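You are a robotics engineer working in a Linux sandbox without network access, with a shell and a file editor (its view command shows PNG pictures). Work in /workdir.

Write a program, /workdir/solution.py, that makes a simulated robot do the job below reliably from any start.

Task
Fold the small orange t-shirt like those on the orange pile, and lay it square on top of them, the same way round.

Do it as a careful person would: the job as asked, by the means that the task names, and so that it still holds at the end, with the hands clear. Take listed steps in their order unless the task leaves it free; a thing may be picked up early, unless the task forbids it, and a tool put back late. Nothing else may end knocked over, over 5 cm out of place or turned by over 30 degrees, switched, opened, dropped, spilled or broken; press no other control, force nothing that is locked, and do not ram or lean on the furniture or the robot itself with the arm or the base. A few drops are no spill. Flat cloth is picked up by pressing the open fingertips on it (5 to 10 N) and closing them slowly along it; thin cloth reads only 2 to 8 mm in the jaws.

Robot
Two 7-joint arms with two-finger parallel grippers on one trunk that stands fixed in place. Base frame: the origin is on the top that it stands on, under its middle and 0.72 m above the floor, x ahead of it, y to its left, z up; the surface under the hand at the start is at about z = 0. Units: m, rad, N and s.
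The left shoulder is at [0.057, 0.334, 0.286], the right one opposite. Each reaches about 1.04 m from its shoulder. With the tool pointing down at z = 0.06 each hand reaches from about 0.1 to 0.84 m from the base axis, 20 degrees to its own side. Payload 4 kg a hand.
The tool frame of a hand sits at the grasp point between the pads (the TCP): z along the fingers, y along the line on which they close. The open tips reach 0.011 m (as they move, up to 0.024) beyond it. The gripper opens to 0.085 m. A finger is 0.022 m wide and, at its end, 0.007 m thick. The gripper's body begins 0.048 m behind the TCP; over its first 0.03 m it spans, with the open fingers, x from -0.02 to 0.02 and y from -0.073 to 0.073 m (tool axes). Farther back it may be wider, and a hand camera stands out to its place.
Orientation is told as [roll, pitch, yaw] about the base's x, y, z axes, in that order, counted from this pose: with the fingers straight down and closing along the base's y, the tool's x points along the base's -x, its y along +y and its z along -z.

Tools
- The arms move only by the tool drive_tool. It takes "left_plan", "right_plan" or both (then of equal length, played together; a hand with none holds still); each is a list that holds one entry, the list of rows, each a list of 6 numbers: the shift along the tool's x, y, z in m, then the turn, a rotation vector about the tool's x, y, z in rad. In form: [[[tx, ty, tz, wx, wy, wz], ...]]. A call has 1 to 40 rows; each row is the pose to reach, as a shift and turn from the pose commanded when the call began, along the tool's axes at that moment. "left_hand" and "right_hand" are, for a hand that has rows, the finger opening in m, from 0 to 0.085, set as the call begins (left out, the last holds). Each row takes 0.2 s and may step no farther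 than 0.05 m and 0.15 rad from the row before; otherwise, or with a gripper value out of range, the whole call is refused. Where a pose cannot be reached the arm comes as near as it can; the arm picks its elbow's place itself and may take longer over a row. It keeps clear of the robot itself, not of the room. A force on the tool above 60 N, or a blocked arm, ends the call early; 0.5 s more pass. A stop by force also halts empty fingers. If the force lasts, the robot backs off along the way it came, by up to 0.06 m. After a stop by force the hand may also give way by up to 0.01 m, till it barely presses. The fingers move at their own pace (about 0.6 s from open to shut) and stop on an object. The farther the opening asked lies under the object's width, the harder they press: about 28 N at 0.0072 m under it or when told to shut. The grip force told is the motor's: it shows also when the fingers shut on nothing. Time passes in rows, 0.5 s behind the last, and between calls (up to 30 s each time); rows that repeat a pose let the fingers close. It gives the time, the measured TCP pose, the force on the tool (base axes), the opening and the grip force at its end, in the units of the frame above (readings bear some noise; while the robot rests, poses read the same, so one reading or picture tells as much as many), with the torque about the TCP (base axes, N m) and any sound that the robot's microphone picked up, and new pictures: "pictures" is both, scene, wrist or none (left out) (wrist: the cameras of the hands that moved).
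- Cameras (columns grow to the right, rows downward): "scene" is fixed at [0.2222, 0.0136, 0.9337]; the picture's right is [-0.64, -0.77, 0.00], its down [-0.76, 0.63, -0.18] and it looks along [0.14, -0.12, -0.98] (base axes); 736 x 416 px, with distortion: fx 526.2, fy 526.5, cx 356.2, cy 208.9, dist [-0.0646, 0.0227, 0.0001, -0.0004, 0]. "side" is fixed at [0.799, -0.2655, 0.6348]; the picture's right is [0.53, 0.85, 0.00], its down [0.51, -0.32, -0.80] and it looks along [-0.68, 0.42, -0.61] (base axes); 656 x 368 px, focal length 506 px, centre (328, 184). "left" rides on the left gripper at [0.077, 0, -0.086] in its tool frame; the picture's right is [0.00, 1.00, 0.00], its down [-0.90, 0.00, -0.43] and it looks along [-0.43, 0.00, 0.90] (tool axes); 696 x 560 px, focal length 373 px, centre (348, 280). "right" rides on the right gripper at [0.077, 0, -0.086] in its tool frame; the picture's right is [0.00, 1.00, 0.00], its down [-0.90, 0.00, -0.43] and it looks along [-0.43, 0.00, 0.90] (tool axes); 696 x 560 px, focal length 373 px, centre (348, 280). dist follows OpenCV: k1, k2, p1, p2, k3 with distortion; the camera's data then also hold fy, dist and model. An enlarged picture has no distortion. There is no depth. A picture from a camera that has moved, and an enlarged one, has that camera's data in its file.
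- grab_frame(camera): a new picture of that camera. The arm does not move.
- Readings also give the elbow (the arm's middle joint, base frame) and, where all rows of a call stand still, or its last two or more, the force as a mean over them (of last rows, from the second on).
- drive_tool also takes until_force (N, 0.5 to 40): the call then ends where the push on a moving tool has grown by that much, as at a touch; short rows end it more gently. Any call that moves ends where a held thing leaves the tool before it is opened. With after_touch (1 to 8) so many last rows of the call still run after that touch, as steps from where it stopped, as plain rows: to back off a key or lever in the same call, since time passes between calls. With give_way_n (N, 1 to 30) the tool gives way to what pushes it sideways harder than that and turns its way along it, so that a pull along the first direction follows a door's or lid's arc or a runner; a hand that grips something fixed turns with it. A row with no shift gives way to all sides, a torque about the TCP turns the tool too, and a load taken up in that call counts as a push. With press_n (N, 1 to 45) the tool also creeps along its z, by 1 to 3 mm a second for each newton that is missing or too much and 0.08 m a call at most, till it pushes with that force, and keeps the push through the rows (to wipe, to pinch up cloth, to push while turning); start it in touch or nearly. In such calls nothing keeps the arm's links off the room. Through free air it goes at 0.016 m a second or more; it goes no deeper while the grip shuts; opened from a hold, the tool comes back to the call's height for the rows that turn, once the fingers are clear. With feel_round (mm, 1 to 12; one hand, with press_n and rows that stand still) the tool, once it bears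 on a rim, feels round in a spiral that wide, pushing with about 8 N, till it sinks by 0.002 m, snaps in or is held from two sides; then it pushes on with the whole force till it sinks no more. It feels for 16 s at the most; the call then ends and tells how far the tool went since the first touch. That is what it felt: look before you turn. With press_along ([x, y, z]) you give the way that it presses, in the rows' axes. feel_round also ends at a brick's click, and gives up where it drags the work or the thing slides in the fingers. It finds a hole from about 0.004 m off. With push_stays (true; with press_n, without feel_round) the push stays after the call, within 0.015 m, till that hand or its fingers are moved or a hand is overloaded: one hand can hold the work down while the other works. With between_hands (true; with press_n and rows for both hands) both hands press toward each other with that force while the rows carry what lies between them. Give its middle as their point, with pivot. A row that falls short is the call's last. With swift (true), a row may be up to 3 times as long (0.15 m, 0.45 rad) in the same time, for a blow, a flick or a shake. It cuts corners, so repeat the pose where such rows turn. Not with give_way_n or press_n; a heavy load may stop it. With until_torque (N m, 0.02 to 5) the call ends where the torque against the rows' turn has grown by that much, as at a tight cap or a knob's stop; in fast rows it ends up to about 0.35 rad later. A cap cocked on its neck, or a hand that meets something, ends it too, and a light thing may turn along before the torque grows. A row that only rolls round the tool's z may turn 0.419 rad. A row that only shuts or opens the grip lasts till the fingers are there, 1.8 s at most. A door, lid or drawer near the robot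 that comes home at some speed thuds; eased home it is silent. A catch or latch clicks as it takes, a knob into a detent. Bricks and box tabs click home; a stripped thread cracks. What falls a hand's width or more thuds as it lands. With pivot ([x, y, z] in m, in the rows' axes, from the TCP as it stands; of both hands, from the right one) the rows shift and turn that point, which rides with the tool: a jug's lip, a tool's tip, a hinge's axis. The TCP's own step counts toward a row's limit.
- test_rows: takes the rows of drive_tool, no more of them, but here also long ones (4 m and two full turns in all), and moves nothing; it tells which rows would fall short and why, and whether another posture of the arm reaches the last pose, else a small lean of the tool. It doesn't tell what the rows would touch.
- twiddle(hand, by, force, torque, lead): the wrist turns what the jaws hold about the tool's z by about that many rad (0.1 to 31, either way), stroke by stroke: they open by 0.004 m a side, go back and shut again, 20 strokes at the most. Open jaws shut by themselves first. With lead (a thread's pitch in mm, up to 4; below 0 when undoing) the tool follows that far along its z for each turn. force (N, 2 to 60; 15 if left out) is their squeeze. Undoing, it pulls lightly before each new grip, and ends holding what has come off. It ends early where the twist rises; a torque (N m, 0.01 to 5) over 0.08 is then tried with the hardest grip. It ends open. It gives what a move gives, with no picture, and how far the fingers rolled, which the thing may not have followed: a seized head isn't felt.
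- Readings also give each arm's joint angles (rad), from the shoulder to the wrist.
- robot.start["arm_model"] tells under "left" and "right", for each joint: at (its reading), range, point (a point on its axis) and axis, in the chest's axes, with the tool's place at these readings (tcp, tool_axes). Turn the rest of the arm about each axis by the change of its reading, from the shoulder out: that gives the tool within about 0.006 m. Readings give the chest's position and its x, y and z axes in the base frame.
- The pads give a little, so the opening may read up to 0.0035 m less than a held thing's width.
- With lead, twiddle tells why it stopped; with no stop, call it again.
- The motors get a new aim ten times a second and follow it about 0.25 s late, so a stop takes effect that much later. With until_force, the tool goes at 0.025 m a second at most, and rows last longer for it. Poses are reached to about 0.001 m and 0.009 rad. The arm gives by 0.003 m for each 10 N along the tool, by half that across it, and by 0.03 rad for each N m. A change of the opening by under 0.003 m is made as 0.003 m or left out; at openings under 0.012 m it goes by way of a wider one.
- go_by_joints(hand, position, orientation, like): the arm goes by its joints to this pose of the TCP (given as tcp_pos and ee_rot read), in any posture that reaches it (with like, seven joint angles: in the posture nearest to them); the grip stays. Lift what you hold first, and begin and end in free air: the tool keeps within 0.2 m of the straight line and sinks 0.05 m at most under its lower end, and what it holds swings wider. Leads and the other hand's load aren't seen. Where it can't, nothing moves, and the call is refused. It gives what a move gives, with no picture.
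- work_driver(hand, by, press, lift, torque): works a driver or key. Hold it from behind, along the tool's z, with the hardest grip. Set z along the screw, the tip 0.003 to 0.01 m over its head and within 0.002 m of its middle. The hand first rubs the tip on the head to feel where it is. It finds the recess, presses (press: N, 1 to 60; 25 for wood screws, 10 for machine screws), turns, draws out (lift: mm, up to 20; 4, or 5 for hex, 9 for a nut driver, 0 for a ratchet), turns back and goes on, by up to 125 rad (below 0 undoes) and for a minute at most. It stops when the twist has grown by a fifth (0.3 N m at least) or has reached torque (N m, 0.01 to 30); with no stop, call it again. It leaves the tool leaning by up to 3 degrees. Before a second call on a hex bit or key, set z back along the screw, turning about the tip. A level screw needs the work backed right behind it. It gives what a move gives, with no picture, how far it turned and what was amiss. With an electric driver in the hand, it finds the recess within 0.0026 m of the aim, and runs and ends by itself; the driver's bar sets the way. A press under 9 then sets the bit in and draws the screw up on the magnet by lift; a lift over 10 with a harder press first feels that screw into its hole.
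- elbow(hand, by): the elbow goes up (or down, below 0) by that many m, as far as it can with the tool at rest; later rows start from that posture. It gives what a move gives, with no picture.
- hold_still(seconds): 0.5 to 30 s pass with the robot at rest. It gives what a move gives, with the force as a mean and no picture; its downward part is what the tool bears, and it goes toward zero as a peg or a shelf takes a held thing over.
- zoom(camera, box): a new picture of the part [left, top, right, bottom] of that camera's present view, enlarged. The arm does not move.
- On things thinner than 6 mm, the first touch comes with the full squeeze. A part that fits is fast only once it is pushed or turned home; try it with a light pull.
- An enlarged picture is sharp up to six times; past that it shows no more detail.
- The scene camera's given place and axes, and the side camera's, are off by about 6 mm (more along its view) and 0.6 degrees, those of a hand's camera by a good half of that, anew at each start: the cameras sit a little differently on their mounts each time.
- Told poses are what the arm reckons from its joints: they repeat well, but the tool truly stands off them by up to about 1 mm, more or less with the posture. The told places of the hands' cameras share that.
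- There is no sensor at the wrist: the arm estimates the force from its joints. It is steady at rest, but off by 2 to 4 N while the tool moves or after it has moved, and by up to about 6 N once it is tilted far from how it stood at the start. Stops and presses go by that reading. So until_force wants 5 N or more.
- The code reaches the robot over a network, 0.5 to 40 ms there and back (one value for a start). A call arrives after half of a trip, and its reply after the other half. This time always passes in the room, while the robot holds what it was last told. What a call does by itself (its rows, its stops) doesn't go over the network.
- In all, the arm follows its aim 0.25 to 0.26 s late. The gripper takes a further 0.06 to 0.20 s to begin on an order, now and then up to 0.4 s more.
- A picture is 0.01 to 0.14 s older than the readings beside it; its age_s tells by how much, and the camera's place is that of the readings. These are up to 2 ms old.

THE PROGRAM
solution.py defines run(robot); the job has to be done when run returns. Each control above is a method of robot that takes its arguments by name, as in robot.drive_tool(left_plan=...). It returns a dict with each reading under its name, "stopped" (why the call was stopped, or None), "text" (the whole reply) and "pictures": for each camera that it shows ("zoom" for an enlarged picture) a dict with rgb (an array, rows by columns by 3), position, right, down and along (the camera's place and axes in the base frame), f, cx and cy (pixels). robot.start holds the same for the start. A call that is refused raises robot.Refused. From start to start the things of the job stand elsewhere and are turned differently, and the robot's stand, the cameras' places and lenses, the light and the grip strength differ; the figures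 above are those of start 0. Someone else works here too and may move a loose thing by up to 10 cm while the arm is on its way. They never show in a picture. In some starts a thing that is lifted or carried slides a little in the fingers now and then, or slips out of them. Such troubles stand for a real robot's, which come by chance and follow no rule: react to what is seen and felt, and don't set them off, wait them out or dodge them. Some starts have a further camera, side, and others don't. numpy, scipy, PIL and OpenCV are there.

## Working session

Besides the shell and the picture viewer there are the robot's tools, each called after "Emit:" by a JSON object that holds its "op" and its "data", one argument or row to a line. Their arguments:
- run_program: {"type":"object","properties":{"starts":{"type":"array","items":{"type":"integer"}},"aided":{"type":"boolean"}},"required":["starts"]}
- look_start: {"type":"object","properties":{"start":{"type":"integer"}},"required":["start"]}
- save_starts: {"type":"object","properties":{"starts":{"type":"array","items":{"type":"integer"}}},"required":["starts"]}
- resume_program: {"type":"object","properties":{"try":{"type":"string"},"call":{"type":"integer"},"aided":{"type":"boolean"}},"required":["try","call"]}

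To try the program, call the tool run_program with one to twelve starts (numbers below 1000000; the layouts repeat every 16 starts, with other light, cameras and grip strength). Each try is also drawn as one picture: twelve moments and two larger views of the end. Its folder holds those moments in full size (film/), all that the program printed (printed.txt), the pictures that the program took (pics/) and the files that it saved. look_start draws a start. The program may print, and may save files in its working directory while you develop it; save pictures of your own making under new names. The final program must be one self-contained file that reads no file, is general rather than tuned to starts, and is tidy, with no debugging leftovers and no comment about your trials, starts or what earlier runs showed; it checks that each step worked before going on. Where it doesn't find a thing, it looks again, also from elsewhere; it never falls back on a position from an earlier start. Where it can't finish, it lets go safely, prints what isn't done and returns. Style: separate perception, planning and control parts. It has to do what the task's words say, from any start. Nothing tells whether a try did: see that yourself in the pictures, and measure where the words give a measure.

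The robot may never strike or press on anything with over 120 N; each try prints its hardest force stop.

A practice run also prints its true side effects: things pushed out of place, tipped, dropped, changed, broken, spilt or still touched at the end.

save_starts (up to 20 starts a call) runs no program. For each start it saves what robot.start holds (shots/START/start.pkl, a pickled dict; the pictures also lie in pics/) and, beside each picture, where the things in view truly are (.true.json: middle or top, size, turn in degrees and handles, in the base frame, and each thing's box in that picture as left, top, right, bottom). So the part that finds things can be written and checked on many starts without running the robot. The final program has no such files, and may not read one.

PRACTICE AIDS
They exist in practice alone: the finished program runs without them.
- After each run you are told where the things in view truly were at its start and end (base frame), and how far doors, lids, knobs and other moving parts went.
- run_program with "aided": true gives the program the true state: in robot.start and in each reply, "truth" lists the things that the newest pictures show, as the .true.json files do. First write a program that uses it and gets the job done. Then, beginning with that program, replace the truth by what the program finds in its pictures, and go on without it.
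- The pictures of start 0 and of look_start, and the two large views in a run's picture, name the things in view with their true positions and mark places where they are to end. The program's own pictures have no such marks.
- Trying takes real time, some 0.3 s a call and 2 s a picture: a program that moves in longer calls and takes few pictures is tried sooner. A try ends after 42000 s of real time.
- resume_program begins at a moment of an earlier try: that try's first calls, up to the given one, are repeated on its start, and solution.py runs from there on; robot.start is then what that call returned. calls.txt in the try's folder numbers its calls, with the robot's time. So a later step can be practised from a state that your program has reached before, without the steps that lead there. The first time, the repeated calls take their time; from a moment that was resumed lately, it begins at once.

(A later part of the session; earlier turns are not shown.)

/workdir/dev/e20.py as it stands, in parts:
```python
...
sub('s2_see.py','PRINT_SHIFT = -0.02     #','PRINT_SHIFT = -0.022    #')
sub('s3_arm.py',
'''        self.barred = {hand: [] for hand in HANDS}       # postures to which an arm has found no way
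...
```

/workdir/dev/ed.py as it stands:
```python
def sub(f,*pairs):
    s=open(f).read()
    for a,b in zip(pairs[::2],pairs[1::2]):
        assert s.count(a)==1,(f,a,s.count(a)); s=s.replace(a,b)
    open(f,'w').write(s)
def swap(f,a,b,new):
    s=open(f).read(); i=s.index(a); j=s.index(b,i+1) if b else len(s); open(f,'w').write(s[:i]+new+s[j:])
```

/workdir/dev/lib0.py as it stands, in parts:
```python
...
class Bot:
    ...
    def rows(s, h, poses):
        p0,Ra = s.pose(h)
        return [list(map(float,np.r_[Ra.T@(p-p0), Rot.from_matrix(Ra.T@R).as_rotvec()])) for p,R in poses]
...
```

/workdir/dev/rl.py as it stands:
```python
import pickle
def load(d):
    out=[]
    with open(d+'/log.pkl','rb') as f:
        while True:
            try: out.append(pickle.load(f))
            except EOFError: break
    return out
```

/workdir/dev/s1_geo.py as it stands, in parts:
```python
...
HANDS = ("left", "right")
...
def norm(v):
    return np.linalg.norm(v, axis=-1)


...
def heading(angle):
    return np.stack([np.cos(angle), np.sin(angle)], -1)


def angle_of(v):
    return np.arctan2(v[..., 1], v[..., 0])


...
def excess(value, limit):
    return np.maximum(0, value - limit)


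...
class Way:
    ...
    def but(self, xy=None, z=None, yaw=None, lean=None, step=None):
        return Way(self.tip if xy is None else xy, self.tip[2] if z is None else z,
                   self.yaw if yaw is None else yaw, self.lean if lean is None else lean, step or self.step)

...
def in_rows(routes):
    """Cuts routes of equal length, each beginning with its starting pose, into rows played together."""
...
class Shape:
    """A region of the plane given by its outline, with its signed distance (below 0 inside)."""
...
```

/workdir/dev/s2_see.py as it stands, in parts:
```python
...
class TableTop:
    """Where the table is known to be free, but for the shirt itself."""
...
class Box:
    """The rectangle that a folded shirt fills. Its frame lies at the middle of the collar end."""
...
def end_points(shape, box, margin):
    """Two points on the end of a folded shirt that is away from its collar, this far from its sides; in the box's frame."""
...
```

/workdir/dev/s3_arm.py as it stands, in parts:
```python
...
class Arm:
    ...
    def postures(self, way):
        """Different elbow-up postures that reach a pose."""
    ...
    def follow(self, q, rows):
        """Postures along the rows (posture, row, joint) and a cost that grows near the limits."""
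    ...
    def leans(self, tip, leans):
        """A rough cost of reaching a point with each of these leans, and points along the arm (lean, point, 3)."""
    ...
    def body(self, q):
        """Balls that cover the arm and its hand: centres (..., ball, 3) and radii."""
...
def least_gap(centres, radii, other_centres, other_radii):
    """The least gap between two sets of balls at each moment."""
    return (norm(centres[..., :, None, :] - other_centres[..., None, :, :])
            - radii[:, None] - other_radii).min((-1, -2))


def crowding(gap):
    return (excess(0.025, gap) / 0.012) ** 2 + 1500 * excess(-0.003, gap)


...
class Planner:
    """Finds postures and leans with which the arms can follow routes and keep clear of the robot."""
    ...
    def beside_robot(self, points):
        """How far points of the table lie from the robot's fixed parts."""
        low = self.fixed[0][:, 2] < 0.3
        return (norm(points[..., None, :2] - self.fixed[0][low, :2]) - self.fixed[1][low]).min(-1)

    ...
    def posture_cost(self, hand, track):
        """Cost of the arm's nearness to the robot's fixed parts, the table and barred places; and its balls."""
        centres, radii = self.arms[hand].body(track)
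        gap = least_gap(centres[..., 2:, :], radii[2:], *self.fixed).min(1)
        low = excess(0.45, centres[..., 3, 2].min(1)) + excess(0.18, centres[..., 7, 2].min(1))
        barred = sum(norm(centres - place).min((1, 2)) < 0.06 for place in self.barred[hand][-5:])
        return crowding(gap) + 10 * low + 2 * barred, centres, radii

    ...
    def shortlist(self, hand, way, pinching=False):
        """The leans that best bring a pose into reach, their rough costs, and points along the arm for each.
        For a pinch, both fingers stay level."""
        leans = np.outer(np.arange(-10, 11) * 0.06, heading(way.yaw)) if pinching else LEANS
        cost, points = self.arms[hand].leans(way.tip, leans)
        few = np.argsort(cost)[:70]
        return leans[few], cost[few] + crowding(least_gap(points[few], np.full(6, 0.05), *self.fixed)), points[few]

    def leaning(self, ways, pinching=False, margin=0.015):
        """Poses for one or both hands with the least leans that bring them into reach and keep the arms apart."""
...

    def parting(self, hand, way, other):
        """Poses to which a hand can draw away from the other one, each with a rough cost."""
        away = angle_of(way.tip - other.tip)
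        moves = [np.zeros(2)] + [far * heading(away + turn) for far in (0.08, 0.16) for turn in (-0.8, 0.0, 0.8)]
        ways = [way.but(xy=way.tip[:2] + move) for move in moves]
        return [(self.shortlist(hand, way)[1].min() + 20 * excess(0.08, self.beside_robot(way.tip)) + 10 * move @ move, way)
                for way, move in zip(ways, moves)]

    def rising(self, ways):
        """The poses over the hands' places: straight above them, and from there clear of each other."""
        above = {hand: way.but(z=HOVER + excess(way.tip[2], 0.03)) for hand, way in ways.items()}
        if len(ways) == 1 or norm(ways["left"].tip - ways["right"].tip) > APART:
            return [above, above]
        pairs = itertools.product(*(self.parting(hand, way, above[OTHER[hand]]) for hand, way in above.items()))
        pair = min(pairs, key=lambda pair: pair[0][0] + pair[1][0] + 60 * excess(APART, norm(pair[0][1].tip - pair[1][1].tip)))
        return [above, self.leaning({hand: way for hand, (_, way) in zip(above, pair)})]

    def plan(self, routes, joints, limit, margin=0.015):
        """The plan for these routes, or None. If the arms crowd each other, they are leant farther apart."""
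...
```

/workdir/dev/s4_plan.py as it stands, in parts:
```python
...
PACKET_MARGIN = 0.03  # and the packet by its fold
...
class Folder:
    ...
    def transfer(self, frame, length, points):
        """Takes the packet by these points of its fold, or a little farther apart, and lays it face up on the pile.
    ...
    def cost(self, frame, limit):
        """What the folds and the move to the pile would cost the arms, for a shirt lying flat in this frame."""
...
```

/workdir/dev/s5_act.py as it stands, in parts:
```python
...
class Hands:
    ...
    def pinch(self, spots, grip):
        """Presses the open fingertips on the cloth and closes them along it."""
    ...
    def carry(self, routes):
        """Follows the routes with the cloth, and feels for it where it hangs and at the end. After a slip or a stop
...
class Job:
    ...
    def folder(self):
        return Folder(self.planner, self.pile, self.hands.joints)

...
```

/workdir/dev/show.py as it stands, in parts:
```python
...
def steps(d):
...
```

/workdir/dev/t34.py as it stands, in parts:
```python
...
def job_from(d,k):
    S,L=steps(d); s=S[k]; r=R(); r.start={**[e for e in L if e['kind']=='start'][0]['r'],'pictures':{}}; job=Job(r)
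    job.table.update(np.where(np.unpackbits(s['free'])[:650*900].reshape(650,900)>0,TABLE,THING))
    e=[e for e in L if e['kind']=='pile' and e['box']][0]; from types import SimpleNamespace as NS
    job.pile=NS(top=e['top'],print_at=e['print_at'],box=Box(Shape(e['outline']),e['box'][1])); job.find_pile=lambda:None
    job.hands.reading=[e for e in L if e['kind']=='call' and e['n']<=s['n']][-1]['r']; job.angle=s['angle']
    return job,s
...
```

```bash
cd /workdir; for d in runs/017*; do echo $d; cut -c1-200 $d/printed.txt | head -14; done; sed -n 38,80p dev/p_glide.py | cut -c1-250; cd dev; python - <<'EOF'
import glob,pickle
from rl import load
for d in sorted(glob.glob('../runs/00[3-6]*')):
    try: L=load(d)
    except Exception as e: continue
    for e in L:
        if 'test' in str(e.get('note','')) or e.get('tag')=='test' or e.get('what')=='test': print(d,{k:str(v)[:400] for k,v in e.items() if k in('text','keys')})
    print(d,[ (k,str(v)[:300]) for k,v in L[0].items()][:3] if L else None)
EOF
```

```text
runs/017_start1000
rows l [ 0.16 -0.24  0.15] True dq 0.17
there
there
runs/017_start1001
rows r [0.01 0.22 0.15] True dq 0.13
rows l [0.41 0.07 0.15] True dq 0.73
there
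there
runs/017_start1002
rows l [ 0.04 -0.24  0.15] True dq 0.35
there
rows r [ 0.35 -0.46  0.28] True dq 0.10
rows r [ 0.35 -0.46  0.28] True dq 0.11
there
runs/017_start1003
rows r [ 0.05 -0.26  0.32] True dq 0.24
there
there
there
runs/017_start1004
plan 12.4
TEST ['stopped', 'text', 'every row is in reach', 'truth', 'pictures'] every row is in reach
played 36 of 36 in 1
there
runs/017_start1007
plan 2.0
TEST ['stopped', 'text', 'every row is in reach', 'truth', 'pictures'] every row is in reach
played 35 of 35 in 1
there
            G = {}
            for hand in HANDS:
                if hand in goals:
                    way = goals[hand]
                    G[hand] = way, P.nearest(hand, way, H.joints[hand])[1]
                else:
                    G[hand] = P.parked(hand, H.joints)
            H.travel(G)
            print("there")
        except Setback as trouble:
            print("setback", trouble)


def _transfer(origin, angle, pile, pile_angle):
    def routes(P):
        frame, box = Frame(origin, np.radians(angle)), Frame(pile, pile_angle)
        spots = SIDES * 0.062 + [0, 0.21]
        found = [carry_routes(hands, frame.place(spots), box.place(spots * MIRROR - [0, LAY_CREEP]), -box.axes[1], taut_descent(0.205, 0.06, 0.022),
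                              frame.place([0, 0.11]), bed=0.06, lean=-0.1 * frame.axes[1]) for hands in itertools.permutations(HANDS)]
        cost = lambda r: getattr(P.plan(r, {h: P.arms[h].zero for h in HANDS}, 30), "cost", 99)
        return min(found, key=cost)
    return {"routes": routes}


CASES = {
    (0.461, 0.265): [{"right": Way((0.39, -0.45), 0.15, 2.52), "left": Way((0.16, -0.24), 0.15, 2.52)}, {}],
    (0.42, 0.273): [{"right": Way((0.01, 0.22), 0.15, -0.36), "left": Way((0.41, 0.07), 0.15, 2.78)}, {}],
    (0.41, 0.325): [{"left": Way((0.04, -0.24), 0.15, 6.01, (0.35, -0.1)), "right": Way((0.31, -0.31), 0.15, 2.87)}, {}],
    (0.524, 0.288): [{"right": Way((0.05, -0.26), 0.32, -0.78)}, {"left": Way((0.0, -0.18), 0.15, -1.42)}, {}],
    (0.428, 0.257): [_transfer((0.172, 0.344), -166.5, (0.1966, 0.5446), -1.539), {}],
    (0.369, 0.281): [_transfer((0.35, 0.3), 180, (0.1966, 0.5446), -1.539), {}]}Traceback (most recent call last):
  File "<stdin>", line 7, in <module>
AttributeError: 'tuple' object has no attribute 'get'
```

```bash
cd /workdir/dev; export OMP_NUM_THREADS=1 OPENBLAS_NUM_THREADS=1; cat lib.py | head -20; cat > t75.py <<'EOF'
"""transfer candidates in detail"""
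from t49 import *
np.set_printoptions(linewidth=200,precision=2,suppress=True)
d=sys.argv[1]; k=int(sys.argv[2]); job,s=job_from(d,k); P=job.planner; sh=Shape(s['outline']); b=Box(sh,job.angle)
def spy(c,j,l):
    for x in c:
        t=time.time(); p=P.plan(x.routes,j,60); print(list(x.routes),x.cost,p and round(p.cost,1),'%.1fs'%(time.time()-t)); why(P,x.routes,j)
        if p and x.cost==0 and len(sys.argv)>3:
            for a,bb in zip([p.pinch['left']]+p.carry['left'],[p.pinch['right']]+p.carry['right']): print('      L',a.tip,a.lean,'%.2f'%a.yaw,' R',bb.tip,bb.lean,'%.2f'%bb.yaw)
P.best=spy
job.folder.transfer(b.frame,b.length,end_points(sh,b,PACKET_MARGIN))
EOF
python t75.py ../runs/019_start1125 15 v 2>&1 | cut -c1-200
```

```text
import sys; sys.path.insert(0,'/workdir/dev')
from viz import *
from rl import load
import time, json
for _f in ('s1_geo','s2_see','s3_arm','s4_plan','s5_act'):
    exec(compile(open(f'/workdir/dev/{_f}.py').read(),_f,'exec'))
def start(n): return pickle.load(open(f'/workdir/shots/{n}/start.pkl','rb'))
def truth(n):
    T={}
    for f in glob.glob(f'/workdir/shots/{n}/pics/*.true.json'):
        for t in json.load(open(f))['things']: T[(t['name'],tuple(t['centre']))]=t
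    return list(T.values())
PAL=np.array([[0,0,0],[128,128,128],[200,170,60],[0,120,255],[255,255,255]],np.uint8)
def labim(view): return (0.5*PAL[view.labels]+0.5*view.picture['rgb'][...,::-1]).astype('u1')
['left', 'right'] 0.0 None 0.4s
    left 6 ['0.0+28.8+0.0 q4:0.48@6/39', '0.0+102.6+0.0 q7:0.27@31/39']
    right 12 ['0.2+0.0+0.0 q4:0.19@30/39', '0.2+0.0+0.0 q4:0.19@30/39']
    pair 161.2 gap -0.059@38 lean [[0.2, 0.1, 0.2, 0.3, 0.5, 0.5], [0.1, 0.1, 0.0, 0.0, 0.0, 0.0]]
['left', 'right'] 1.5 None 0.4s
    left 6 ['0.0+34.3+0.0 q4:0.48@35/40', '0.0+104.2+0.0 q7:0.26@30/40']
    right 12 ['0.1+0.0+0.0 q4:0.20@8/40', '0.1+0.0+0.0 q4:0.20@8/40']
    pair 119.6 gap -0.048@38 lean [[0.1, 0.1, 0.1, 0.2, 0.6, 0.5], [0.1, 0.0, 0.1, 0.0, 0.0, 0.0]]
['right', 'left'] 0.0 6.9 0.3s
    right 12 ['1.7+3.8+0.0 q7:0.02@32/45', '0.7+0.0+0.0 q4:0.07@28/45']
    left 12 ['0.0+1.4+0.0 q7:0.34@24/45', '0.0+0.4+0.0 q6:0.61@18/45']
    pair 5.9 gap 0.019@32 lean [[0.4, 0.2, 0.2, 0.4, 0.6, 0.0], [0.1, 0.4, 0.7, 0.8, 0.8, 0.8]]
      L [ 0.3  -0.17  0.  ] [-0.06 -0.08] 2.49  R [ 0.2  -0.09  0.  ] [ 0.23 -0.3 ] -0.65
      L [ 0.29 -0.18  0.07] [-0.18  0.  ] 2.49  R [ 0.19 -0.11  0.07] [0.06 0.  ] -0.65
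      L [ 0.26 -0.22  0.21] [-0.06  0.  ] 2.49  R [ 0.16 -0.14  0.21] [0.18 0.  ] -0.65
      L [ 0.32 -0.31  0.29] [-0.18 -0.36] 2.41  R [ 0.23 -0.23  0.29] [ 0.18 -0.06] -0.73
      L [ 0.38 -0.4   0.29] [-0.18 -0.72] 2.33  R [ 0.29 -0.31  0.29] [ 0.24 -0.12] -0.81
      L [ 0.38 -0.4   0.26] [-0.18 -0.66] 2.33  R [ 0.29 -0.31  0.26] [0.3 0. ] -0.81
      L [ 0.37 -0.42  0.2 ] [-0.24 -0.66] 2.33  R [ 0.28 -0.32  0.2 ] [ 0.24 -0.06] -0.81
      L [ 0.34 -0.44  0.18] [-0.24 -0.66] 2.33  R [ 0.26 -0.35  0.18] [ 0.12 -0.24] -0.81
      L [ 0.32 -0.46  0.17] [-0.3  -0.72] 2.33  R [ 0.23 -0.37  0.17] [0.06 0.24] -0.81
      L [ 0.28 -0.5   0.14] [-0.3  -0.78] 2.33  R [ 0.19 -0.41  0.14] [0.12 0.42] -0.81
      L [ 0.24 -0.54  0.1 ] [-0.24 -0.78] 2.33  R [ 0.15 -0.45  0.1 ] [0.24 0.48] -0.81
      L [ 0.22 -0.56  0.07] [-0.18 -0.78] 2.33  R [ 0.13 -0.46  0.07] [0.3  0.42] -0.81
      L [ 0.21 -0.56  0.05] [-0.12 -0.78] 2.33  R [ 0.12 -0.47  0.05] [0.36 0.42] -0.81
['right', 'left'] 1.5 17.4 0.3s
    right 12 ['2.0+13.9+0.0 q7:0.02@33/46', '1.0+0.0+0.0 q4:0.02@30/46']
    left 12 ['0.0+0.7+0.0 q7:0.29@33/46', '0.0+0.4+0.0 q6:0.63@14/46']
    pair 16.6 gap 0.031@40 lean [[0.3, 0.1, 0.3, 0.4, 0.6, 0.0], [0.1, 0.4, 0.6, 0.8, 0.8, 0.8]]
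```

```bash
cd /workdir/dev; export OMP_NUM_THREADS=1 OPENBLAS_NUM_THREADS=1; cat > e25.py <<'EOF'
from ed import *
sub('s3_arm.py',
'''        few = np.argsort(cost)[:70]
        return leans[few], cost[few] + crowding(least_gap(points[few], np.full(6, 0.05), *self.fixed)), points[few]
''','''        for count in (70, 500):
            some = np.argsort(cost)[:count]
            crowded = cost[some] + crowding(least_gap(points[some], np.full(6, 0.05), *self.fixed))
            if crowded.min() < cost[some].max():
                break
        few = np.argsort(crowded)[:70]
        return leans[some[few]], crowded[few], points[some[few]]
''')
EOF
python e25.py; python t75.py ../runs/019_start1125 15 v 2>&1 | cut -c1-200 | head -24
```

```text
['left', 'right'] 0.0 None 0.3s
    left 6 ['0.0+28.8+0.0 q4:0.48@6/39', '0.0+102.6+0.0 q7:0.27@31/39']
    right 12 ['0.2+0.0+0.0 q4:0.19@30/39', '0.2+0.0+0.0 q4:0.19@30/39']
    pair 161.2 gap -0.059@38 lean [[0.2, 0.1, 0.2, 0.3, 0.5, 0.5], [0.1, 0.1, 0.0, 0.0, 0.0, 0.0]]
['left', 'right'] 1.5 None 0.4s
    left 6 ['0.0+34.3+0.0 q4:0.48@35/40', '0.0+104.2+0.0 q7:0.26@30/40']
    right 12 ['0.1+0.0+0.0 q4:0.20@8/40', '0.1+0.0+0.0 q4:0.20@8/40']
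    pair 119.6 gap -0.048@38 lean [[0.1, 0.1, 0.1, 0.2, 0.6, 0.5], [0.1, 0.0, 0.1, 0.0, 0.0, 0.0]]
['right', 'left'] 0.0 6.9 0.4s
    right 12 ['1.7+3.8+0.0 q7:0.02@32/45', '0.7+0.0+0.0 q4:0.07@28/45']
    left 12 ['0.0+1.4+0.0 q7:0.34@24/45', '0.0+0.4+0.0 q6:0.61@18/45']
    pair 5.9 gap 0.019@32 lean [[0.4, 0.2, 0.2, 0.4, 0.6, 0.0], [0.1, 0.4, 0.7, 0.8, 0.8, 0.8]]
      L [ 0.3  -0.17  0.  ] [-0.06 -0.08] 2.49  R [ 0.2  -0.09  0.  ] [ 0.23 -0.3 ] -0.65
      L [ 0.29 -0.18  0.07] [-0.18  0.  ] 2.49  R [ 0.19 -0.11  0.07] [0.06 0.  ] -0.65
      L [ 0.26 -0.22  0.21] [-0.06  0.  ] 2.49  R [ 0.16 -0.14  0.21] [0.18 0.  ] -0.65
      L [ 0.32 -0.31  0.29] [-0.18 -0.36] 2.41  R [ 0.23 -0.23  0.29] [ 0.18 -0.06] -0.73
      L [ 0.38 -0.4   0.29] [-0.18 -0.72] 2.33  R [ 0.29 -0.31  0.29] [ 0.24 -0.12] -0.81
      L [ 0.38 -0.4   0.26] [-0.18 -0.66] 2.33  R [ 0.29 -0.31  0.26] [0.3 0. ] -0.81
      L [ 0.37 -0.42  0.2 ] [-0.24 -0.66] 2.33  R [ 0.28 -0.32  0.2 ] [ 0.24 -0.06] -0.81
      L [ 0.34 -0.44  0.18] [-0.24 -0.66] 2.33  R [ 0.26 -0.35  0.18] [ 0.12 -0.24] -0.81
      L [ 0.32 -0.46  0.17] [-0.3  -0.72] 2.33  R [ 0.23 -0.37  0.17] [0.06 0.24] -0.81
      L [ 0.28 -0.5   0.14] [-0.3  -0.78] 2.33  R [ 0.19 -0.41  0.14] [0.12 0.42] -0.81
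      L [ 0.24 -0.54  0.1 ] [-0.24 -0.78] 2.33  R [ 0.15 -0.45  0.1 ] [0.24 0.48] -0.81
      L [ 0.22 -0.56  0.07] [-0.18 -0.78] 2.33  R [ 0.13 -0.46  0.07] [0.3  0.42] -0.81
```

```bash
cd /workdir/dev; export OMP_NUM_THREADS=1 OPENBLAS_NUM_THREADS=1; cat > t76.py <<'EOF'
from t49 import *
np.set_printoptions(linewidth=200,precision=2,suppress=True)
d=sys.argv[1]; k=int(sys.argv[2]); job,s=job_from(d,k); P=job.planner; sh=Shape(s['outline']); b=Box(sh,job.angle)
def spy(c,j,l):
    x=c[0]; st=[P.leaning(dict(zip(x.routes,ways)),k==0) for k,ways in enumerate(zip(*x.routes.values()))]
    st=P.rising(st[0])[::-1]+st+P.rising(st[-1])
    for s_ in st:
        o=[]
        for h in HANDS:
            w=s_[h]; cost,pts=P.arms[h].leans(w.tip,w.lean[None]); g=least_gap(pts,np.full(6,.05),*P.fixed)
            o+= [h[0],w.tip,w.lean,'c%.1f g%.0f'%(cost[0],g[0]*1000),'wrist',pts[0,2]]
        print(*o)
    routes={h:[s_[h] for s_ in st] for h in HANDS}; rows=in_rows({h:r[:1]+r for h,r in routes.items()})
    for flip in (0,np.pi):
        fl=[w.but(yaw=w.yaw+flip) for w in rows['left']]; q=P.arms['left'].postures(fl[0]); tr,cc=P.arms['left'].follow(q,fl); e=P.posture_cost('left',tr)[0]; i=np.argmin(cc+e)
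        C,R=P.arms['left'].body(tr[i]); g=norm(C[:,2:,None]-P.fixed[0])-R[2:,None]-P.fixed[1]
        for r in range(0,len(fl),3):
            a,bb=np.unravel_index(g[r].argmin(),g[r].shape); 
            if g[r].min()<.02: print(flip,r,fl[r].tip,'ball',a+2,C[r,a+2],P.fixed[0][bb],'%.0f'%(g[r].min()*1000))
P.best=spy
job.folder.transfer(b.frame,b.length,end_points(sh,b,PACKET_MARGIN))
EOF
python t76.py ../runs/019_start1125 15 2>&1 | cut -c1-200
```

```text
l [ 0.19 -0.01  0.15] [0. 0.] c0.0 g154 wrist [ 0.19 -0.01  0.48] r [ 0.31 -0.24  0.15] [0. 0.] c0.0 g164 wrist [ 0.31 -0.24  0.48]
l [ 0.2  -0.09  0.15] [ 0.04 -0.15] c0.4 g166 wrist [ 0.19 -0.04  0.48] r [ 0.3  -0.17  0.15] [-0.11 -0.04] c0.3 g205 wrist [ 0.34 -0.15  0.48]
l [ 0.2  -0.09  0.  ] [ 0.04 -0.15] c0.4 g86 wrist [ 0.19 -0.04  0.33] r [ 0.3  -0.17  0.  ] [-0.11 -0.04] c0.3 g207 wrist [ 0.34 -0.15  0.33]
l [ 0.19 -0.11  0.07] [ 0.06 -0.06] c0.2 g116 wrist [ 0.17 -0.09  0.4 ] r [ 0.29 -0.18  0.07] [-0.06  0.06] c0.2 g172 wrist [ 0.31 -0.2   0.4 ]
l [ 0.16 -0.14  0.21] [ 0.06 -0.06] c0.2 g123 wrist [ 0.14 -0.12  0.54] r [ 0.26 -0.22  0.21] [-0.06  0.06] c0.2 g139 wrist [ 0.28 -0.24  0.54]
l [ 0.23 -0.23  0.29] [ 0.06 -0.12] c0.3 g140 wrist [ 0.21 -0.19  0.62] r [ 0.32 -0.31  0.29] [0.   0.06] c0.1 g194 wrist [ 0.32 -0.33  0.62]
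l [ 0.29 -0.31  0.29] [ 0.06 -0.24] c0.6 g165 wrist [ 0.28 -0.23  0.61] r [ 0.38 -0.4   0.29] [0. 0.] c0.0 g253 wrist [ 0.38 -0.4   0.62]
l [ 0.29 -0.31  0.26] [ 0.   -0.24] c0.6 g159 wrist [ 0.29 -0.23  0.58] r [ 0.38 -0.4   0.26] [0. 0.] c0.0 g244 wrist [ 0.38 -0.4   0.59]
l [ 0.28 -0.32  0.2 ] [ 0.06 -0.18] c0.5 g116 wrist [ 0.26 -0.26  0.52] r [ 0.37 -0.42  0.2 ] [0. 0.] c0.0 g218 wrist [ 0.37 -0.42  0.53]
l [ 0.26 -0.35  0.18] [ 0.12 -0.18] c0.5 g81 wrist [ 0.22 -0.29  0.51] r [ 0.34 -0.44  0.18] [0. 0.] c0.0 g200 wrist [ 0.34 -0.44  0.52]
l [ 0.23 -0.37  0.17] [ 0.12 -0.18] c0.5 g51 wrist [ 0.19 -0.31  0.49] r [ 0.32 -0.46  0.17] [0. 0.] c0.0 g183 wrist [ 0.32 -0.46  0.5 ]
l [ 0.19 -0.41  0.14] [ 0.  -0.3] c0.8 g31 wrist [ 0.19 -0.31  0.46] r [ 0.28 -0.5   0.14] [0. 0.] c0.0 g169 wrist [ 0.28 -0.5   0.47]
l [ 0.15 -0.45  0.1 ] [-0.18 -0.36] c1.1 g24 wrist [ 0.21 -0.33  0.4 ] r [ 0.24 -0.54  0.1 ] [0. 0.] c0.0 g165 wrist [ 0.24 -0.54  0.43]
l [ 0.13 -0.46  0.07] [-0.24 -0.42] c1.4 g22 wrist [ 0.21 -0.33  0.36] r [ 0.22 -0.56  0.07] [0. 0.] c0.0 g167 wrist [ 0.22 -0.56  0.4 ]
l [ 0.12 -0.47  0.05] [-0.3  -0.42] c1.6 g26 wrist [ 0.22 -0.33  0.34] r [ 0.21 -0.56  0.05] [0. 0.] c0.0 g168 wrist [ 0.21 -0.56  0.39]
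l [ 0.11 -0.48  0.05] [-0.36 -0.48] c1.9 g25 wrist [ 0.22 -0.33  0.33] r [ 0.2  -0.58  0.05] [0. 0.] c0.0 g172 wrist [ 0.2  -0.58  0.39]
l [ 0.11 -0.48  0.17] [-0.36 -0.48] c2.8 g25 wrist [ 0.22 -0.33  0.45] r [ 0.2  -0.58  0.17] [0. 0.] c0.0 g173 wrist [ 0.2  -0.58  0.51]
l [-0.05 -0.48  0.17] [-0.12 -0.48] c1.6 g29 wrist [-0.01 -0.33  0.47] r [ 0.2  -0.58  0.17] [0. 0.] c0.0 g173 wrist [ 0.2  -0.58  0.51]
0 36 [ 0.03 -0.48  0.17] ball 10 [ 0.06 -0.42  0.29] [ 0.06 -0.34  0.27] -15
3.141592653589793 24 [ 0.23 -0.37  0.17] ball 14 [ 0.16 -0.3   0.27] [ 0.06 -0.34  0.27] 20
3.141592653589793 27 [ 0.17 -0.43  0.12] ball 14 [ 0.12 -0.34  0.22] [ 0.06 -0.34  0.21] -24
3.141592653589793 30 [ 0.12 -0.47  0.05] ball 14 [ 0.1  -0.37  0.15] [ 0.06 -0.34  0.15] -36
3.141592653589793 33 [ 0.11 -0.48  0.13] ball 14 [ 0.09 -0.38  0.22] [ 0.06 -0.34  0.21] -35
3.141592653589793 36 [ 0.03 -0.48  0.17] ball 15 [ 0.04 -0.34  0.31] [ 0.06 -0.34  0.27] -47
```

```bash
cd /workdir/dev; export OMP_NUM_THREADS=1 OPENBLAS_NUM_THREADS=1; cat > e26.py <<'EOF'
from ed import *
swap('s3_arm.py','    def parting(self','    def rising(self','''    def parting(self, hand, way, other):
        """Poses to which a hand can draw away from the other one, each with a rough cost."""
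        away = angle_of(way.tip - other.tip)
        moves = [np.zeros(2)] + [far * heading(away + turn) for far in (0.08, 0.16) for turn in (-0.8, 0.0, 0.8)]
        ways = [way.but(xy=way.tip[:2] + move) for move in moves]
        costs, points = zip(*[(cost[0], points[0]) for _, cost, points in (self.shortlist(hand, way) for way in ways)])
        passing = crowding(least_gap((points + points[0]) / 2, np.full(6, 0.05), *self.fixed))
        return [(cost + 20 * excess(0.08, self.beside_robot(way.tip)) + 10 * move @ move, way)
                for cost, way, move in zip(costs + passing, ways, moves)]

''')
EOF
python e26.py; python t75.py ../runs/019_start1125 15 v 2>&1 | cut -c1-200 | head -24
```

```text
['left', 'right'] 0.0 1.9 0.8s
    left 6 ['0.0+0.1+0.0 q4:0.48@6/39', '0.0+80.6+0.0 q7:0.27@31/39']
    right 12 ['0.2+0.0+0.0 q4:0.19@30/39', '0.2+0.0+0.0 q4:0.19@30/39']
    pair 20.2 gap -0.010@14 lean [[0.2, 0.1, 0.2, 0.3, 0.5, 0.7], [0.1, 0.1, 0.0, 0.0, 0.0, 0.0]]
      L [ 0.2  -0.09  0.  ] [ 0.13 -0.23] 2.49  R [ 0.3  -0.17  0.  ] [-0.25  0.06] 2.49
      L [ 0.19 -0.11  0.07] [ 0.18 -0.18] 2.49  R [ 0.29 -0.18  0.07] [-0.18  0.18] 2.49
      L [ 0.16 -0.14  0.21] [ 0.18 -0.18] 2.49  R [ 0.26 -0.22  0.21] [-0.18  0.18] 2.49
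      L [ 0.23 -0.23  0.29] [ 0.18 -0.18] 2.41  R [ 0.32 -0.31  0.29] [-0.18  0.18] 2.41
      L [ 0.29 -0.31  0.29] [ 0.18 -0.3 ] 2.33  R [ 0.38 -0.4   0.29] [-0.12  0.12] 2.33
      L [ 0.29 -0.31  0.26] [ 0.18 -0.24] 2.33  R [ 0.38 -0.4   0.26] [-0.12  0.18] 2.33
      L [ 0.28 -0.32  0.2 ] [ 0.18 -0.18] 2.33  R [ 0.37 -0.42  0.2 ] [-0.18  0.18] 2.33
      L [ 0.26 -0.35  0.18] [ 0.18 -0.18] 2.33  R [ 0.34 -0.44  0.18] [-0.18  0.18] 2.33
      L [ 0.23 -0.37  0.17] [ 0.18 -0.18] 2.33  R [ 0.32 -0.46  0.17] [-0.18  0.18] 2.33
      L [ 0.19 -0.41  0.14] [ 0.06 -0.3 ] 2.33  R [ 0.28 -0.5   0.14] [-0.18  0.18] 2.33
      L [ 0.15 -0.45  0.1 ] [-0.18 -0.36] 2.33  R [ 0.24 -0.54  0.1 ] [-0.12  0.3 ] 2.33
      L [ 0.13 -0.46  0.07] [-0.24 -0.42] 2.33  R [ 0.22 -0.56  0.07] [-0.18  0.24] 2.33
      L [ 0.12 -0.47  0.05] [-0.24 -0.42] 2.33  R [ 0.21 -0.56  0.05] [-0.18  0.24] 2.33
['left', 'right'] 1.5 1.1 0.8s
    left 6 ['0.0+0.3+0.0 q4:0.48@35/40', '0.1+91.0+0.0 q7:0.24@39/40']
    right 12 ['0.1+0.0+0.0 q4:0.20@8/40', '0.1+0.0+0.0 q4:0.20@8/40']
    pair 20.5 gap -0.010@4 lean [[0.1, 0.1, 0.1, 0.2, 0.6, 0.7], [0.1, 0.0, 0.1, 0.0, 0.0, 0.0]]
['right', 'left'] 0.0 6.9 0.4s
    right 12 ['1.7+3.8+0.0 q7:0.02@32/45', '0.7+0.0+0.0 q4:0.07@28/45']
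    left 12 ['0.0+1.4+0.0 q7:0.34@24/45', '0.0+0.4+0.0 q6:0.61@18/45']
```

```bash
cd /workdir/dev; export OMP_NUM_THREADS=1 OPENBLAS_NUM_THREADS=1; cat > t77.py <<'EOF'
"""crossed holds and their outcome"""
from show import *
for d in sorted(x[:-8] for x in glob.glob('../runs/01[89]*/log.pkl')):
    S,L=steps(d)
    for k,s in enumerate(S):
        if len(s.get('routes',{}))==2:
            l,r=s['routes']['left'],s['routes']['right']; cr=(r[:,1]-l[:,1])/norm(r[:,:2]-l[:,:2]); dy=r[:,1]-l[:,1]
            if cr.max()>0.25: print(d[-4:],k,s['short'][:10],'%.1f'%s['cost'],'cross %.2f max %.2f dy %.2f'%(cr[0],cr.max(),dy[0]),'L',l[0,:2].round(2),'R',r[0,:2].round(2),s.get('setback',''))
EOF
python t77.py
```

```text
1003 7 fold a sid 0.2 cross -0.01 max 0.38 dy -0.00 L [0.55 0.13] R [0.23 0.12] 
1003 12 ends 8.4 cross 0.56 max 0.56 dy 0.23 L [ 0.34 -0.05] R [-0.01  0.18] 
1005 2 ends 5.8 cross 0.49 max 0.49 dy 0.20 L [ 0.34 -0.02] R [-0.02  0.18] 
1005 3 hem 27.0 cross -0.90 max 0.92 dy -0.23 L [0.2  0.04] R [ 0.31 -0.18] 
1005 6 fold a sid 0.2 cross 0.07 max 0.26 dy 0.02 L [0.5  0.17] R [0.21 0.19] 
1008 5 ends 5.0 cross 0.37 max 0.37 dy 0.15 L [0.37 0.07] R [-0.    0.22] 
1011 2 ends 6.5 cross 0.51 max 0.51 dy 0.20 L [ 0.34 -0.01] R [-0.    0.19] 
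1013 9 fold a sid 1.6 cross 0.74 max 0.77 dy 0.25 L [ 0.03 -0.12] R [0.25 0.13] 
1013 17 collar 33.1 cross -0.92 max 0.38 dy -0.26 L [ 0.49 -0.09] R [ 0.38 -0.35] 
1015 2 ends 10.8 cross 0.73 max 0.73 dy 0.29 L [ 0.29 -0.08] R [0.02 0.21] 
1018 2 ends 7.0 cross 0.35 max 0.35 dy 0.17 L [0.49 0.02] R [0.03 0.19] 
1022 2 ends 6.6 cross 0.50 max 0.50 dy 0.20 L [0.33 0.  ] R [-0.02  0.2 ] 
1022 5 ends 6.1 cross 0.38 max 0.38 dy 0.15 L [0.32 0.03] R [-0.04  0.19] 
1025 2 ends 6.9 cross 0.37 max 0.37 dy 0.17 L [0.43 0.01] R [0.   0.18] 
1025 5 collar 30.0 cross -0.99 max 0.83 dy -0.24 L [0.2  0.07] R [ 0.23 -0.17] 
1026 2 ends 7.1 cross 0.36 max 0.36 dy 0.18 L [0.46 0.03] R [0.   0.21] 
1105 2 ends 4.5 cross 0.27 max 0.27 dy 0.11 L [0.36 0.09] R [-0.02  0.19] 
1105 6 fold a sid 0.1 cross 0.32 max 0.39 dy 0.10 L [0.55 0.1 ] R [0.27 0.2 ] 
1105 10 ends 5.2 cross 0.30 max 0.30 dy 0.14 L [ 0.02 -0.19] R [ 0.46 -0.05] 
1105 13 fold a sid 0.1 cross -0.04 max 0.27 dy -0.01 L [0.54 0.15] R [0.23 0.14] 
1106 2 ends 10.7 cross 0.43 max 0.43 dy 0.16 L [-0.03 -0.21] R [ 0.32 -0.04] 
1106 5 ends 9.8 cross 0.39 max 0.39 dy 0.16 L [-0.06 -0.19] R [ 0.33 -0.02] 
1106 7 ends 13.8 cross 0.74 max 0.74 dy 0.35 L [-0.02 -0.21] R [0.3  0.13] 
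1108 2 ends 9.3 cross 0.57 max 0.57 dy 0.26 L [ 0.03 -0.21] R [0.41 0.05] the right arm found no way
1108 3 ends 11.2 cross 0.57 max 0.57 dy 0.26 L [ 0.03 -0.21] R [0.4  0.05] the right arm found no way
1108 8 fold a sid 0.1 cross -0.03 max 0.29 dy -0.01 L [0.5  0.19] R [0.22 0.18] 
1109 6 collar 50.4 cross 0.67 max 0.67 dy 0.12 L [ 0.2  -0.33] R [ 0.06 -0.2 ] 
1109 17 fold a sid 0.6 cross 0.24 max 0.42 dy 0.08 L [ 0.47 -0.01] R [0.15 0.07] 
1110 2 ends 14.8 cross 0.61 max 0.61 dy 0.28 L [ 0.35 -0.05] R [-0.01  0.23] the left arm found no way
1110 3 ends 16.4 cross 0.61 max 0.61 dy 0.28 L [ 0.35 -0.05] R [-0.01  0.23] the left arm found no way
1110 4 ends 17.2 cross 0.52 max 0.52 dy 0.23 L [ 0.37 -0.  ] R [-0.01  0.23] the left arm found no way
1110 5 ends 19.3 cross 0.52 max 0.52 dy 0.23 L [ 0.37 -0.01] R [-0.01  0.23] the left arm found no way
1112 2 ends 6.3 cross 0.41 max 0.41 dy 0.16 L [ 0.35 -0.02] R [-0.01  0.14] the pinch caught too little cloth
1112 5 ends 11.1 cross 0.59 max 0.59 dy 0.28 L [-0.02 -0.21] R [0.36 0.07] 
1112 12 fold a sid 0.1 cross 0.27 max 0.27 dy 0.09 L [ 0.22 -0.19] R [ 0.55 -0.1 ] 
1116 2 ends 7.0 cross 0.41 max 0.41 dy 0.18 L [0.42 0.03] R [0.02 0.21] the left arm found no way
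1116 3 ends 9.0 cross 0.42 max 0.42 dy 0.18 L [0.42 0.03] R [0.03 0.21] the left arm found no way
1116 4 ends 8.5 cross 0.61 max 0.61 dy 0.25 L [ 0.35 -0.04] R [0.02 0.21] 
1116 12 ends 4.5 cross 0.31 max 0.31 dy 0.14 L [-0.   -0.14] R [ 0.43 -0.  ] 
1116 13 collar 9.5 cross 0.53 max 0.53 dy 0.15 L [ 0.2  -0.07] R [0.43 0.08] 
1116 15 fold a sid 0.1 cross -0.16 max 0.30 dy -0.05 L [ 0.21 -0.13] R [ 0.51 -0.18] 
1117 8 fold a sid 0.2 cross 0.09 max 0.32 dy 0.03 L [ 0.2  -0.19] R [ 0.51 -0.16] 
1118 2 ends 7.3 cross 0.54 max 0.54 dy 0.22 L [ 0.32 -0.02] R [-0.03  0.21] 
1119 13 fold the h 14.6 cross 0.48 max 0.54 dy 0.06 L [0.06 0.26] R [0.17 0.32] the fingers did not get down to the cloth
1119 14 fold the h 10.8 cross 0.48 max 0.55 dy 0.07 L [0.05 0.26] R [0.17 0.33] 
1125 12 fold a sid 4.6 cross 0.72 max 0.83 dy 0.22 L [ 0.05 -0.09] R [0.26 0.13] 
1125 15 lay it on  8.1 cross 0.60 max 0.72 dy 0.08 L [ 0.3  -0.17] R [ 0.2  -0.09] the arms did not get through
```

```bash
cd /workdir/dev; export OMP_NUM_THREADS=1 OPENBLAS_NUM_THREADS=1; cat > t78.py <<'EOF'
"""crossed holds: order of the arms, gaps, outcome"""
from show import *
for d in sorted(x[:-8] for x in glob.glob('../runs/01[89]*/log.pkl')):
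    L=load(d); P=Planner([e for e in L if e['kind']=='start'][0]['r'],TableTop())
    for i,e in enumerate(L):
        if e['kind']=='plan' and e['short']=='ends':
            l,r=e['routes']['left'],e['routes']['right']
            if (r[0,1]-l[0,1])/norm(r[0,:2]-l[0,:2])<0.3: continue
            seq=[]; goal={}
            for x in L[i+1:]:
                if x['kind']=='setback' or (x['kind']=='call' and x['pics']): break
                if x['kind'] in('call','refused'):
                    a=x['args']; h=a.get('hand') or 'left'*('left_plan' in a)+'right'*('right_plan' in a)
                    seq.append(h[0].upper() if x['kind']=='call' and 'hand' in a else h[0]+'!' if x['kind']=='refused' else '~')
                    if 'like' in a and abs(a['position'][2]-.174)<.02 and h not in goal: goal[h]=np.array(a['like'])
            B={h:P.arms[h].body(goal[h]) for h in goal}
            if len(B)==2:
                g=norm(B['left'][0][:,None]-B['right'][0])-B['left'][1][:,None]-B['right'][1]; a,b=np.unravel_index(g.argmin(),g.shape)
                print(d[-4:],''.join(seq),'FAIL' if x['kind']=='setback' else 'ok','gap %.0f L%d R%d'%(g.min()*1000,a,b),'L',l[0,:2].round(2),'R',r[0,:2].round(2),'elbows',B['left'][0][3].round(2),B['right'][0][3].round(2))
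EOF
python t78.py
```

```text
1003 LRL ok gap 73 L0 R8 L [ 0.34 -0.05] R [-0.01  0.18] elbows [0.27 0.21 0.63] [ 0.12 -0.07  0.61]
1005 LRL ok gap 73 L0 R8 L [ 0.34 -0.02] R [-0.02  0.18] elbows [0.23 0.23 0.66] [ 0.14 -0.06  0.6 ]
1008 LRL ok gap 56 L0 R8 L [0.37 0.07] R [-0.    0.22] elbows [0.25 0.3  0.66] [ 0.13 -0.05  0.59]
1011 LRL ok gap 59 L0 R8 L [ 0.34 -0.01] R [-0.    0.19] elbows [0.23 0.23 0.66] [ 0.15 -0.06  0.6 ]
1015 LRL ok gap 37 L0 R8 L [ 0.29 -0.08] R [0.02 0.21] elbows [0.28 0.2  0.62] [ 0.1  -0.06  0.61]
1018 RL ok gap 47 L0 R16 L [0.49 0.02] R [0.03 0.19] elbows [0.34 0.28 0.6 ] [ 0.13 -0.08  0.61]
1022 RL ok gap 38 L0 R16 L [0.33 0.  ] R [-0.02  0.2 ] elbows [0.16 0.19 0.67] [ 0.09 -0.06  0.61]
1022 LRL ok gap 92 L0 R16 L [0.32 0.03] R [-0.04  0.19] elbows [0.27 0.3  0.65] [ 0.09 -0.07  0.62]
1025 LRL ok gap 71 L0 R16 L [0.43 0.01] R [0.   0.18] elbows [0.32 0.28 0.61] [ 0.15 -0.07  0.6 ]
1026 LRL ok gap 54 L0 R8 L [0.46 0.03] R [0.   0.21] elbows [0.27 0.23 0.64] [ 0.05 -0.07  0.62]
1106 RLR ok gap 70 L15 R0 L [-0.03 -0.21] R [ 0.32 -0.04] elbows [0.09 0.06 0.61] [ 0.26 -0.3   0.66]
1106 RLR ok gap 96 L15 R0 L [-0.06 -0.19] R [ 0.33 -0.02] elbows [0.08 0.07 0.61] [ 0.27 -0.29  0.65]
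1106 LR ok gap 52 L15 R0 L [-0.02 -0.21] R [0.3  0.13] elbows [0.08 0.06 0.61] [ 0.3  -0.16  0.59]
1108 Rl!l!L~r!r!R~~~~ FAIL gap 33 L8 R0 L [ 0.03 -0.21] R [0.41 0.05] elbows [0.04 0.08 0.62] [ 0.32 -0.23  0.6 ]
1108 RLr!r!R~~ FAIL gap 34 L8 R0 L [ 0.03 -0.21] R [0.4  0.05] elbows [0.06 0.08 0.62] [ 0.32 -0.23  0.6 ]
1110 LRl!l!L~~~~ FAIL gap 45 L0 R16 L [ 0.35 -0.05] R [-0.01  0.23] elbows [0.3  0.23 0.62] [ 0.07 -0.07  0.62]
1110 Lr!r!R~l!l!L~~ FAIL gap 51 L0 R16 L [ 0.35 -0.05] R [-0.01  0.23] elbows [0.35 0.25 0.58] [ 0.06 -0.07  0.61]
1110 LRl!l!L~~~~ FAIL gap 54 L0 R16 L [ 0.37 -0.  ] R [-0.01  0.23] elbows [0.34 0.29 0.6 ] [ 0.1  -0.05  0.6 ]
1110 Lr!r!R~l!l!L~~~ FAIL gap 41 L0 R16 L [ 0.37 -0.01] R [-0.01  0.23] elbows [0.28 0.25 0.64] [ 0.1  -0.05  0.6 ]
1112 LR ok gap 96 L0 R8 L [ 0.35 -0.02] R [-0.01  0.14] elbows [0.24 0.22 0.65] [ 0.14 -0.1   0.63]
1112 RLR ok gap 63 L15 R0 L [-0.02 -0.21] R [0.36 0.07] elbows [0.12 0.05 0.59] [ 0.32 -0.22  0.6 ]
1116 LRl!l!L~~ FAIL gap 51 L0 R16 L [0.42 0.03] R [0.02 0.21] elbows [0.34 0.31 0.6 ] [ 0.16 -0.05  0.58]
1116 LRl!l!L~~~ FAIL gap 50 L0 R16 L [0.42 0.03] R [0.03 0.21] elbows [0.34 0.31 0.6 ] [ 0.17 -0.05  0.58]
1116 LRL ok gap 56 L0 R16 L [ 0.35 -0.04] R [0.02 0.21] elbows [0.4  0.27 0.53] [ 0.11 -0.07  0.61]
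1116 RLR ok gap 135 L9 R0 L [-0.   -0.14] R [ 0.43 -0.  ] elbows [0.01 0.13 0.65] [ 0.36 -0.29  0.58]
1118 LR ok gap 94 L0 R8 L [ 0.32 -0.02] R [-0.03  0.21] elbows [0.31 0.27 0.62] [-0.   -0.08  0.62]
```

```bash
cd /workdir/dev; export OMP_NUM_THREADS=1 OPENBLAS_NUM_THREADS=1; cat t68.py | head -30; cat t36.py | head -20; python t68.py '019*' 2>&1 | cut -c1-220 | head -30;  python t36.py 019 1105 1106 1108 1110 1112 1116 1117 1118 1119 2>&1 | tail -3
```

```text
"""t68.py batch starts: the stack's box in the pile's frame"""
from t37 import *
mm=lambda v:np.round(1000*np.asarray(v)).astype(int).tolist()
for n in sys.argv[2:]:
    for k,s,S,before,after,pics in transfers(f'../runs/{sys.argv[1]}_start{n}'):
        if not after: continue
        B=Frame(*before['box'][:2]); w,l=before['box'][2:4]; A=Shape(after['outline']); a=Box(A,B.angle); o=B.local(A.outline)
        F,t=pile_frame(after['truth'],before['box'][1]); q=F.local(A.outline)
        print(n,'over collar,fold',mm([-B.local(a.frame.origin)[1],B.local(a.frame.place([0,a.length]))[1]-l]),'extremes in true frame x',mm([q[:,0].min(),q[:,0].max()]),'y',mm([q[:,1].min(),q[:,1].max()]),'pile',mm(np.ptp(F.local(before['outline']),axis=0)),mm([F.local(before['outline'])[:,1].min(),F.local(before['outline'])[:,1].max()]))
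print(t)
"""t36.py batch starts...: strip, packet and result on the pile (first transfer)"""
from show import *
def pile_tile(p,before,label,res=.0011,z=.045):
    B=Frame(*before['box'][:2]); w,l=before['box'][2:4]
    return frame_tile(p,Frame(B.place([0,l/2]),B.angle),label,res,z,[[-w/2,-l/2],[w/2,-l/2],[w/2,l/2],[-w/2,l/2]])
def frame_tile(p,F,label,res=.0011,z=.004,poly=None,size=(.33,.33),dots=()):
    q=unpic(p); H,W=int(size[0]/res),int(size[1]/res); g=np.stack(np.meshgrid(-(np.arange(W)-W/2)*res,(np.arange(H)-H/2)*res),-1)
    u,v=proj(q,at_height(F.place(g),z)); im=cv2.remap(np.ascontiguousarray(q['rgb'][...,::-1]),u.astype('f4'),v.astype('f4'),cv2.INTER_LINEAR)
    px=lambda P:(np.asarray(P)*[-1,1]/res+[W/2,H/2]).astype('i4')
    if poly is not None: cv2.polylines(im,[px(poly)],True,(255,255,0),1)
    for d in dots: cv2.circle(im,tuple(px(F.local(d)).tolist()),3,(0,255,0),-1)
    cv2.putText(im,label,(4,16),0,0.55,(0,0,0),3); cv2.putText(im,label,(4,16),0,0.55,(255,255,255),1); return im
def transfers(d):
    S,L=steps(d); P=[e for e in L if e['kind']=='pile']
    for k,s in enumerate(S):
        if s.get('name')==TRANSFER and 'calls' in s:
            n0=s['calls'][0]['n']; before=[e for e in P if e['n']<n0 and e['box']][-1]; after=[e for e in P if n0<e['n']<=s['calls'][-1]['n']]
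            yield k,s,S,before,(after[0] if after else None),[p for e in s['calls'] if after and e['n']<=after[0]['n'] for c,p in e['pics'].items() if c in HANDS]
if __name__=='__main__':
  ims=[]
Traceback (most recent call last):
  File "/workdir/dev/t68.py", line 10, in <module>
    print(t)
          ^
NameError: name 't' is not defined
```

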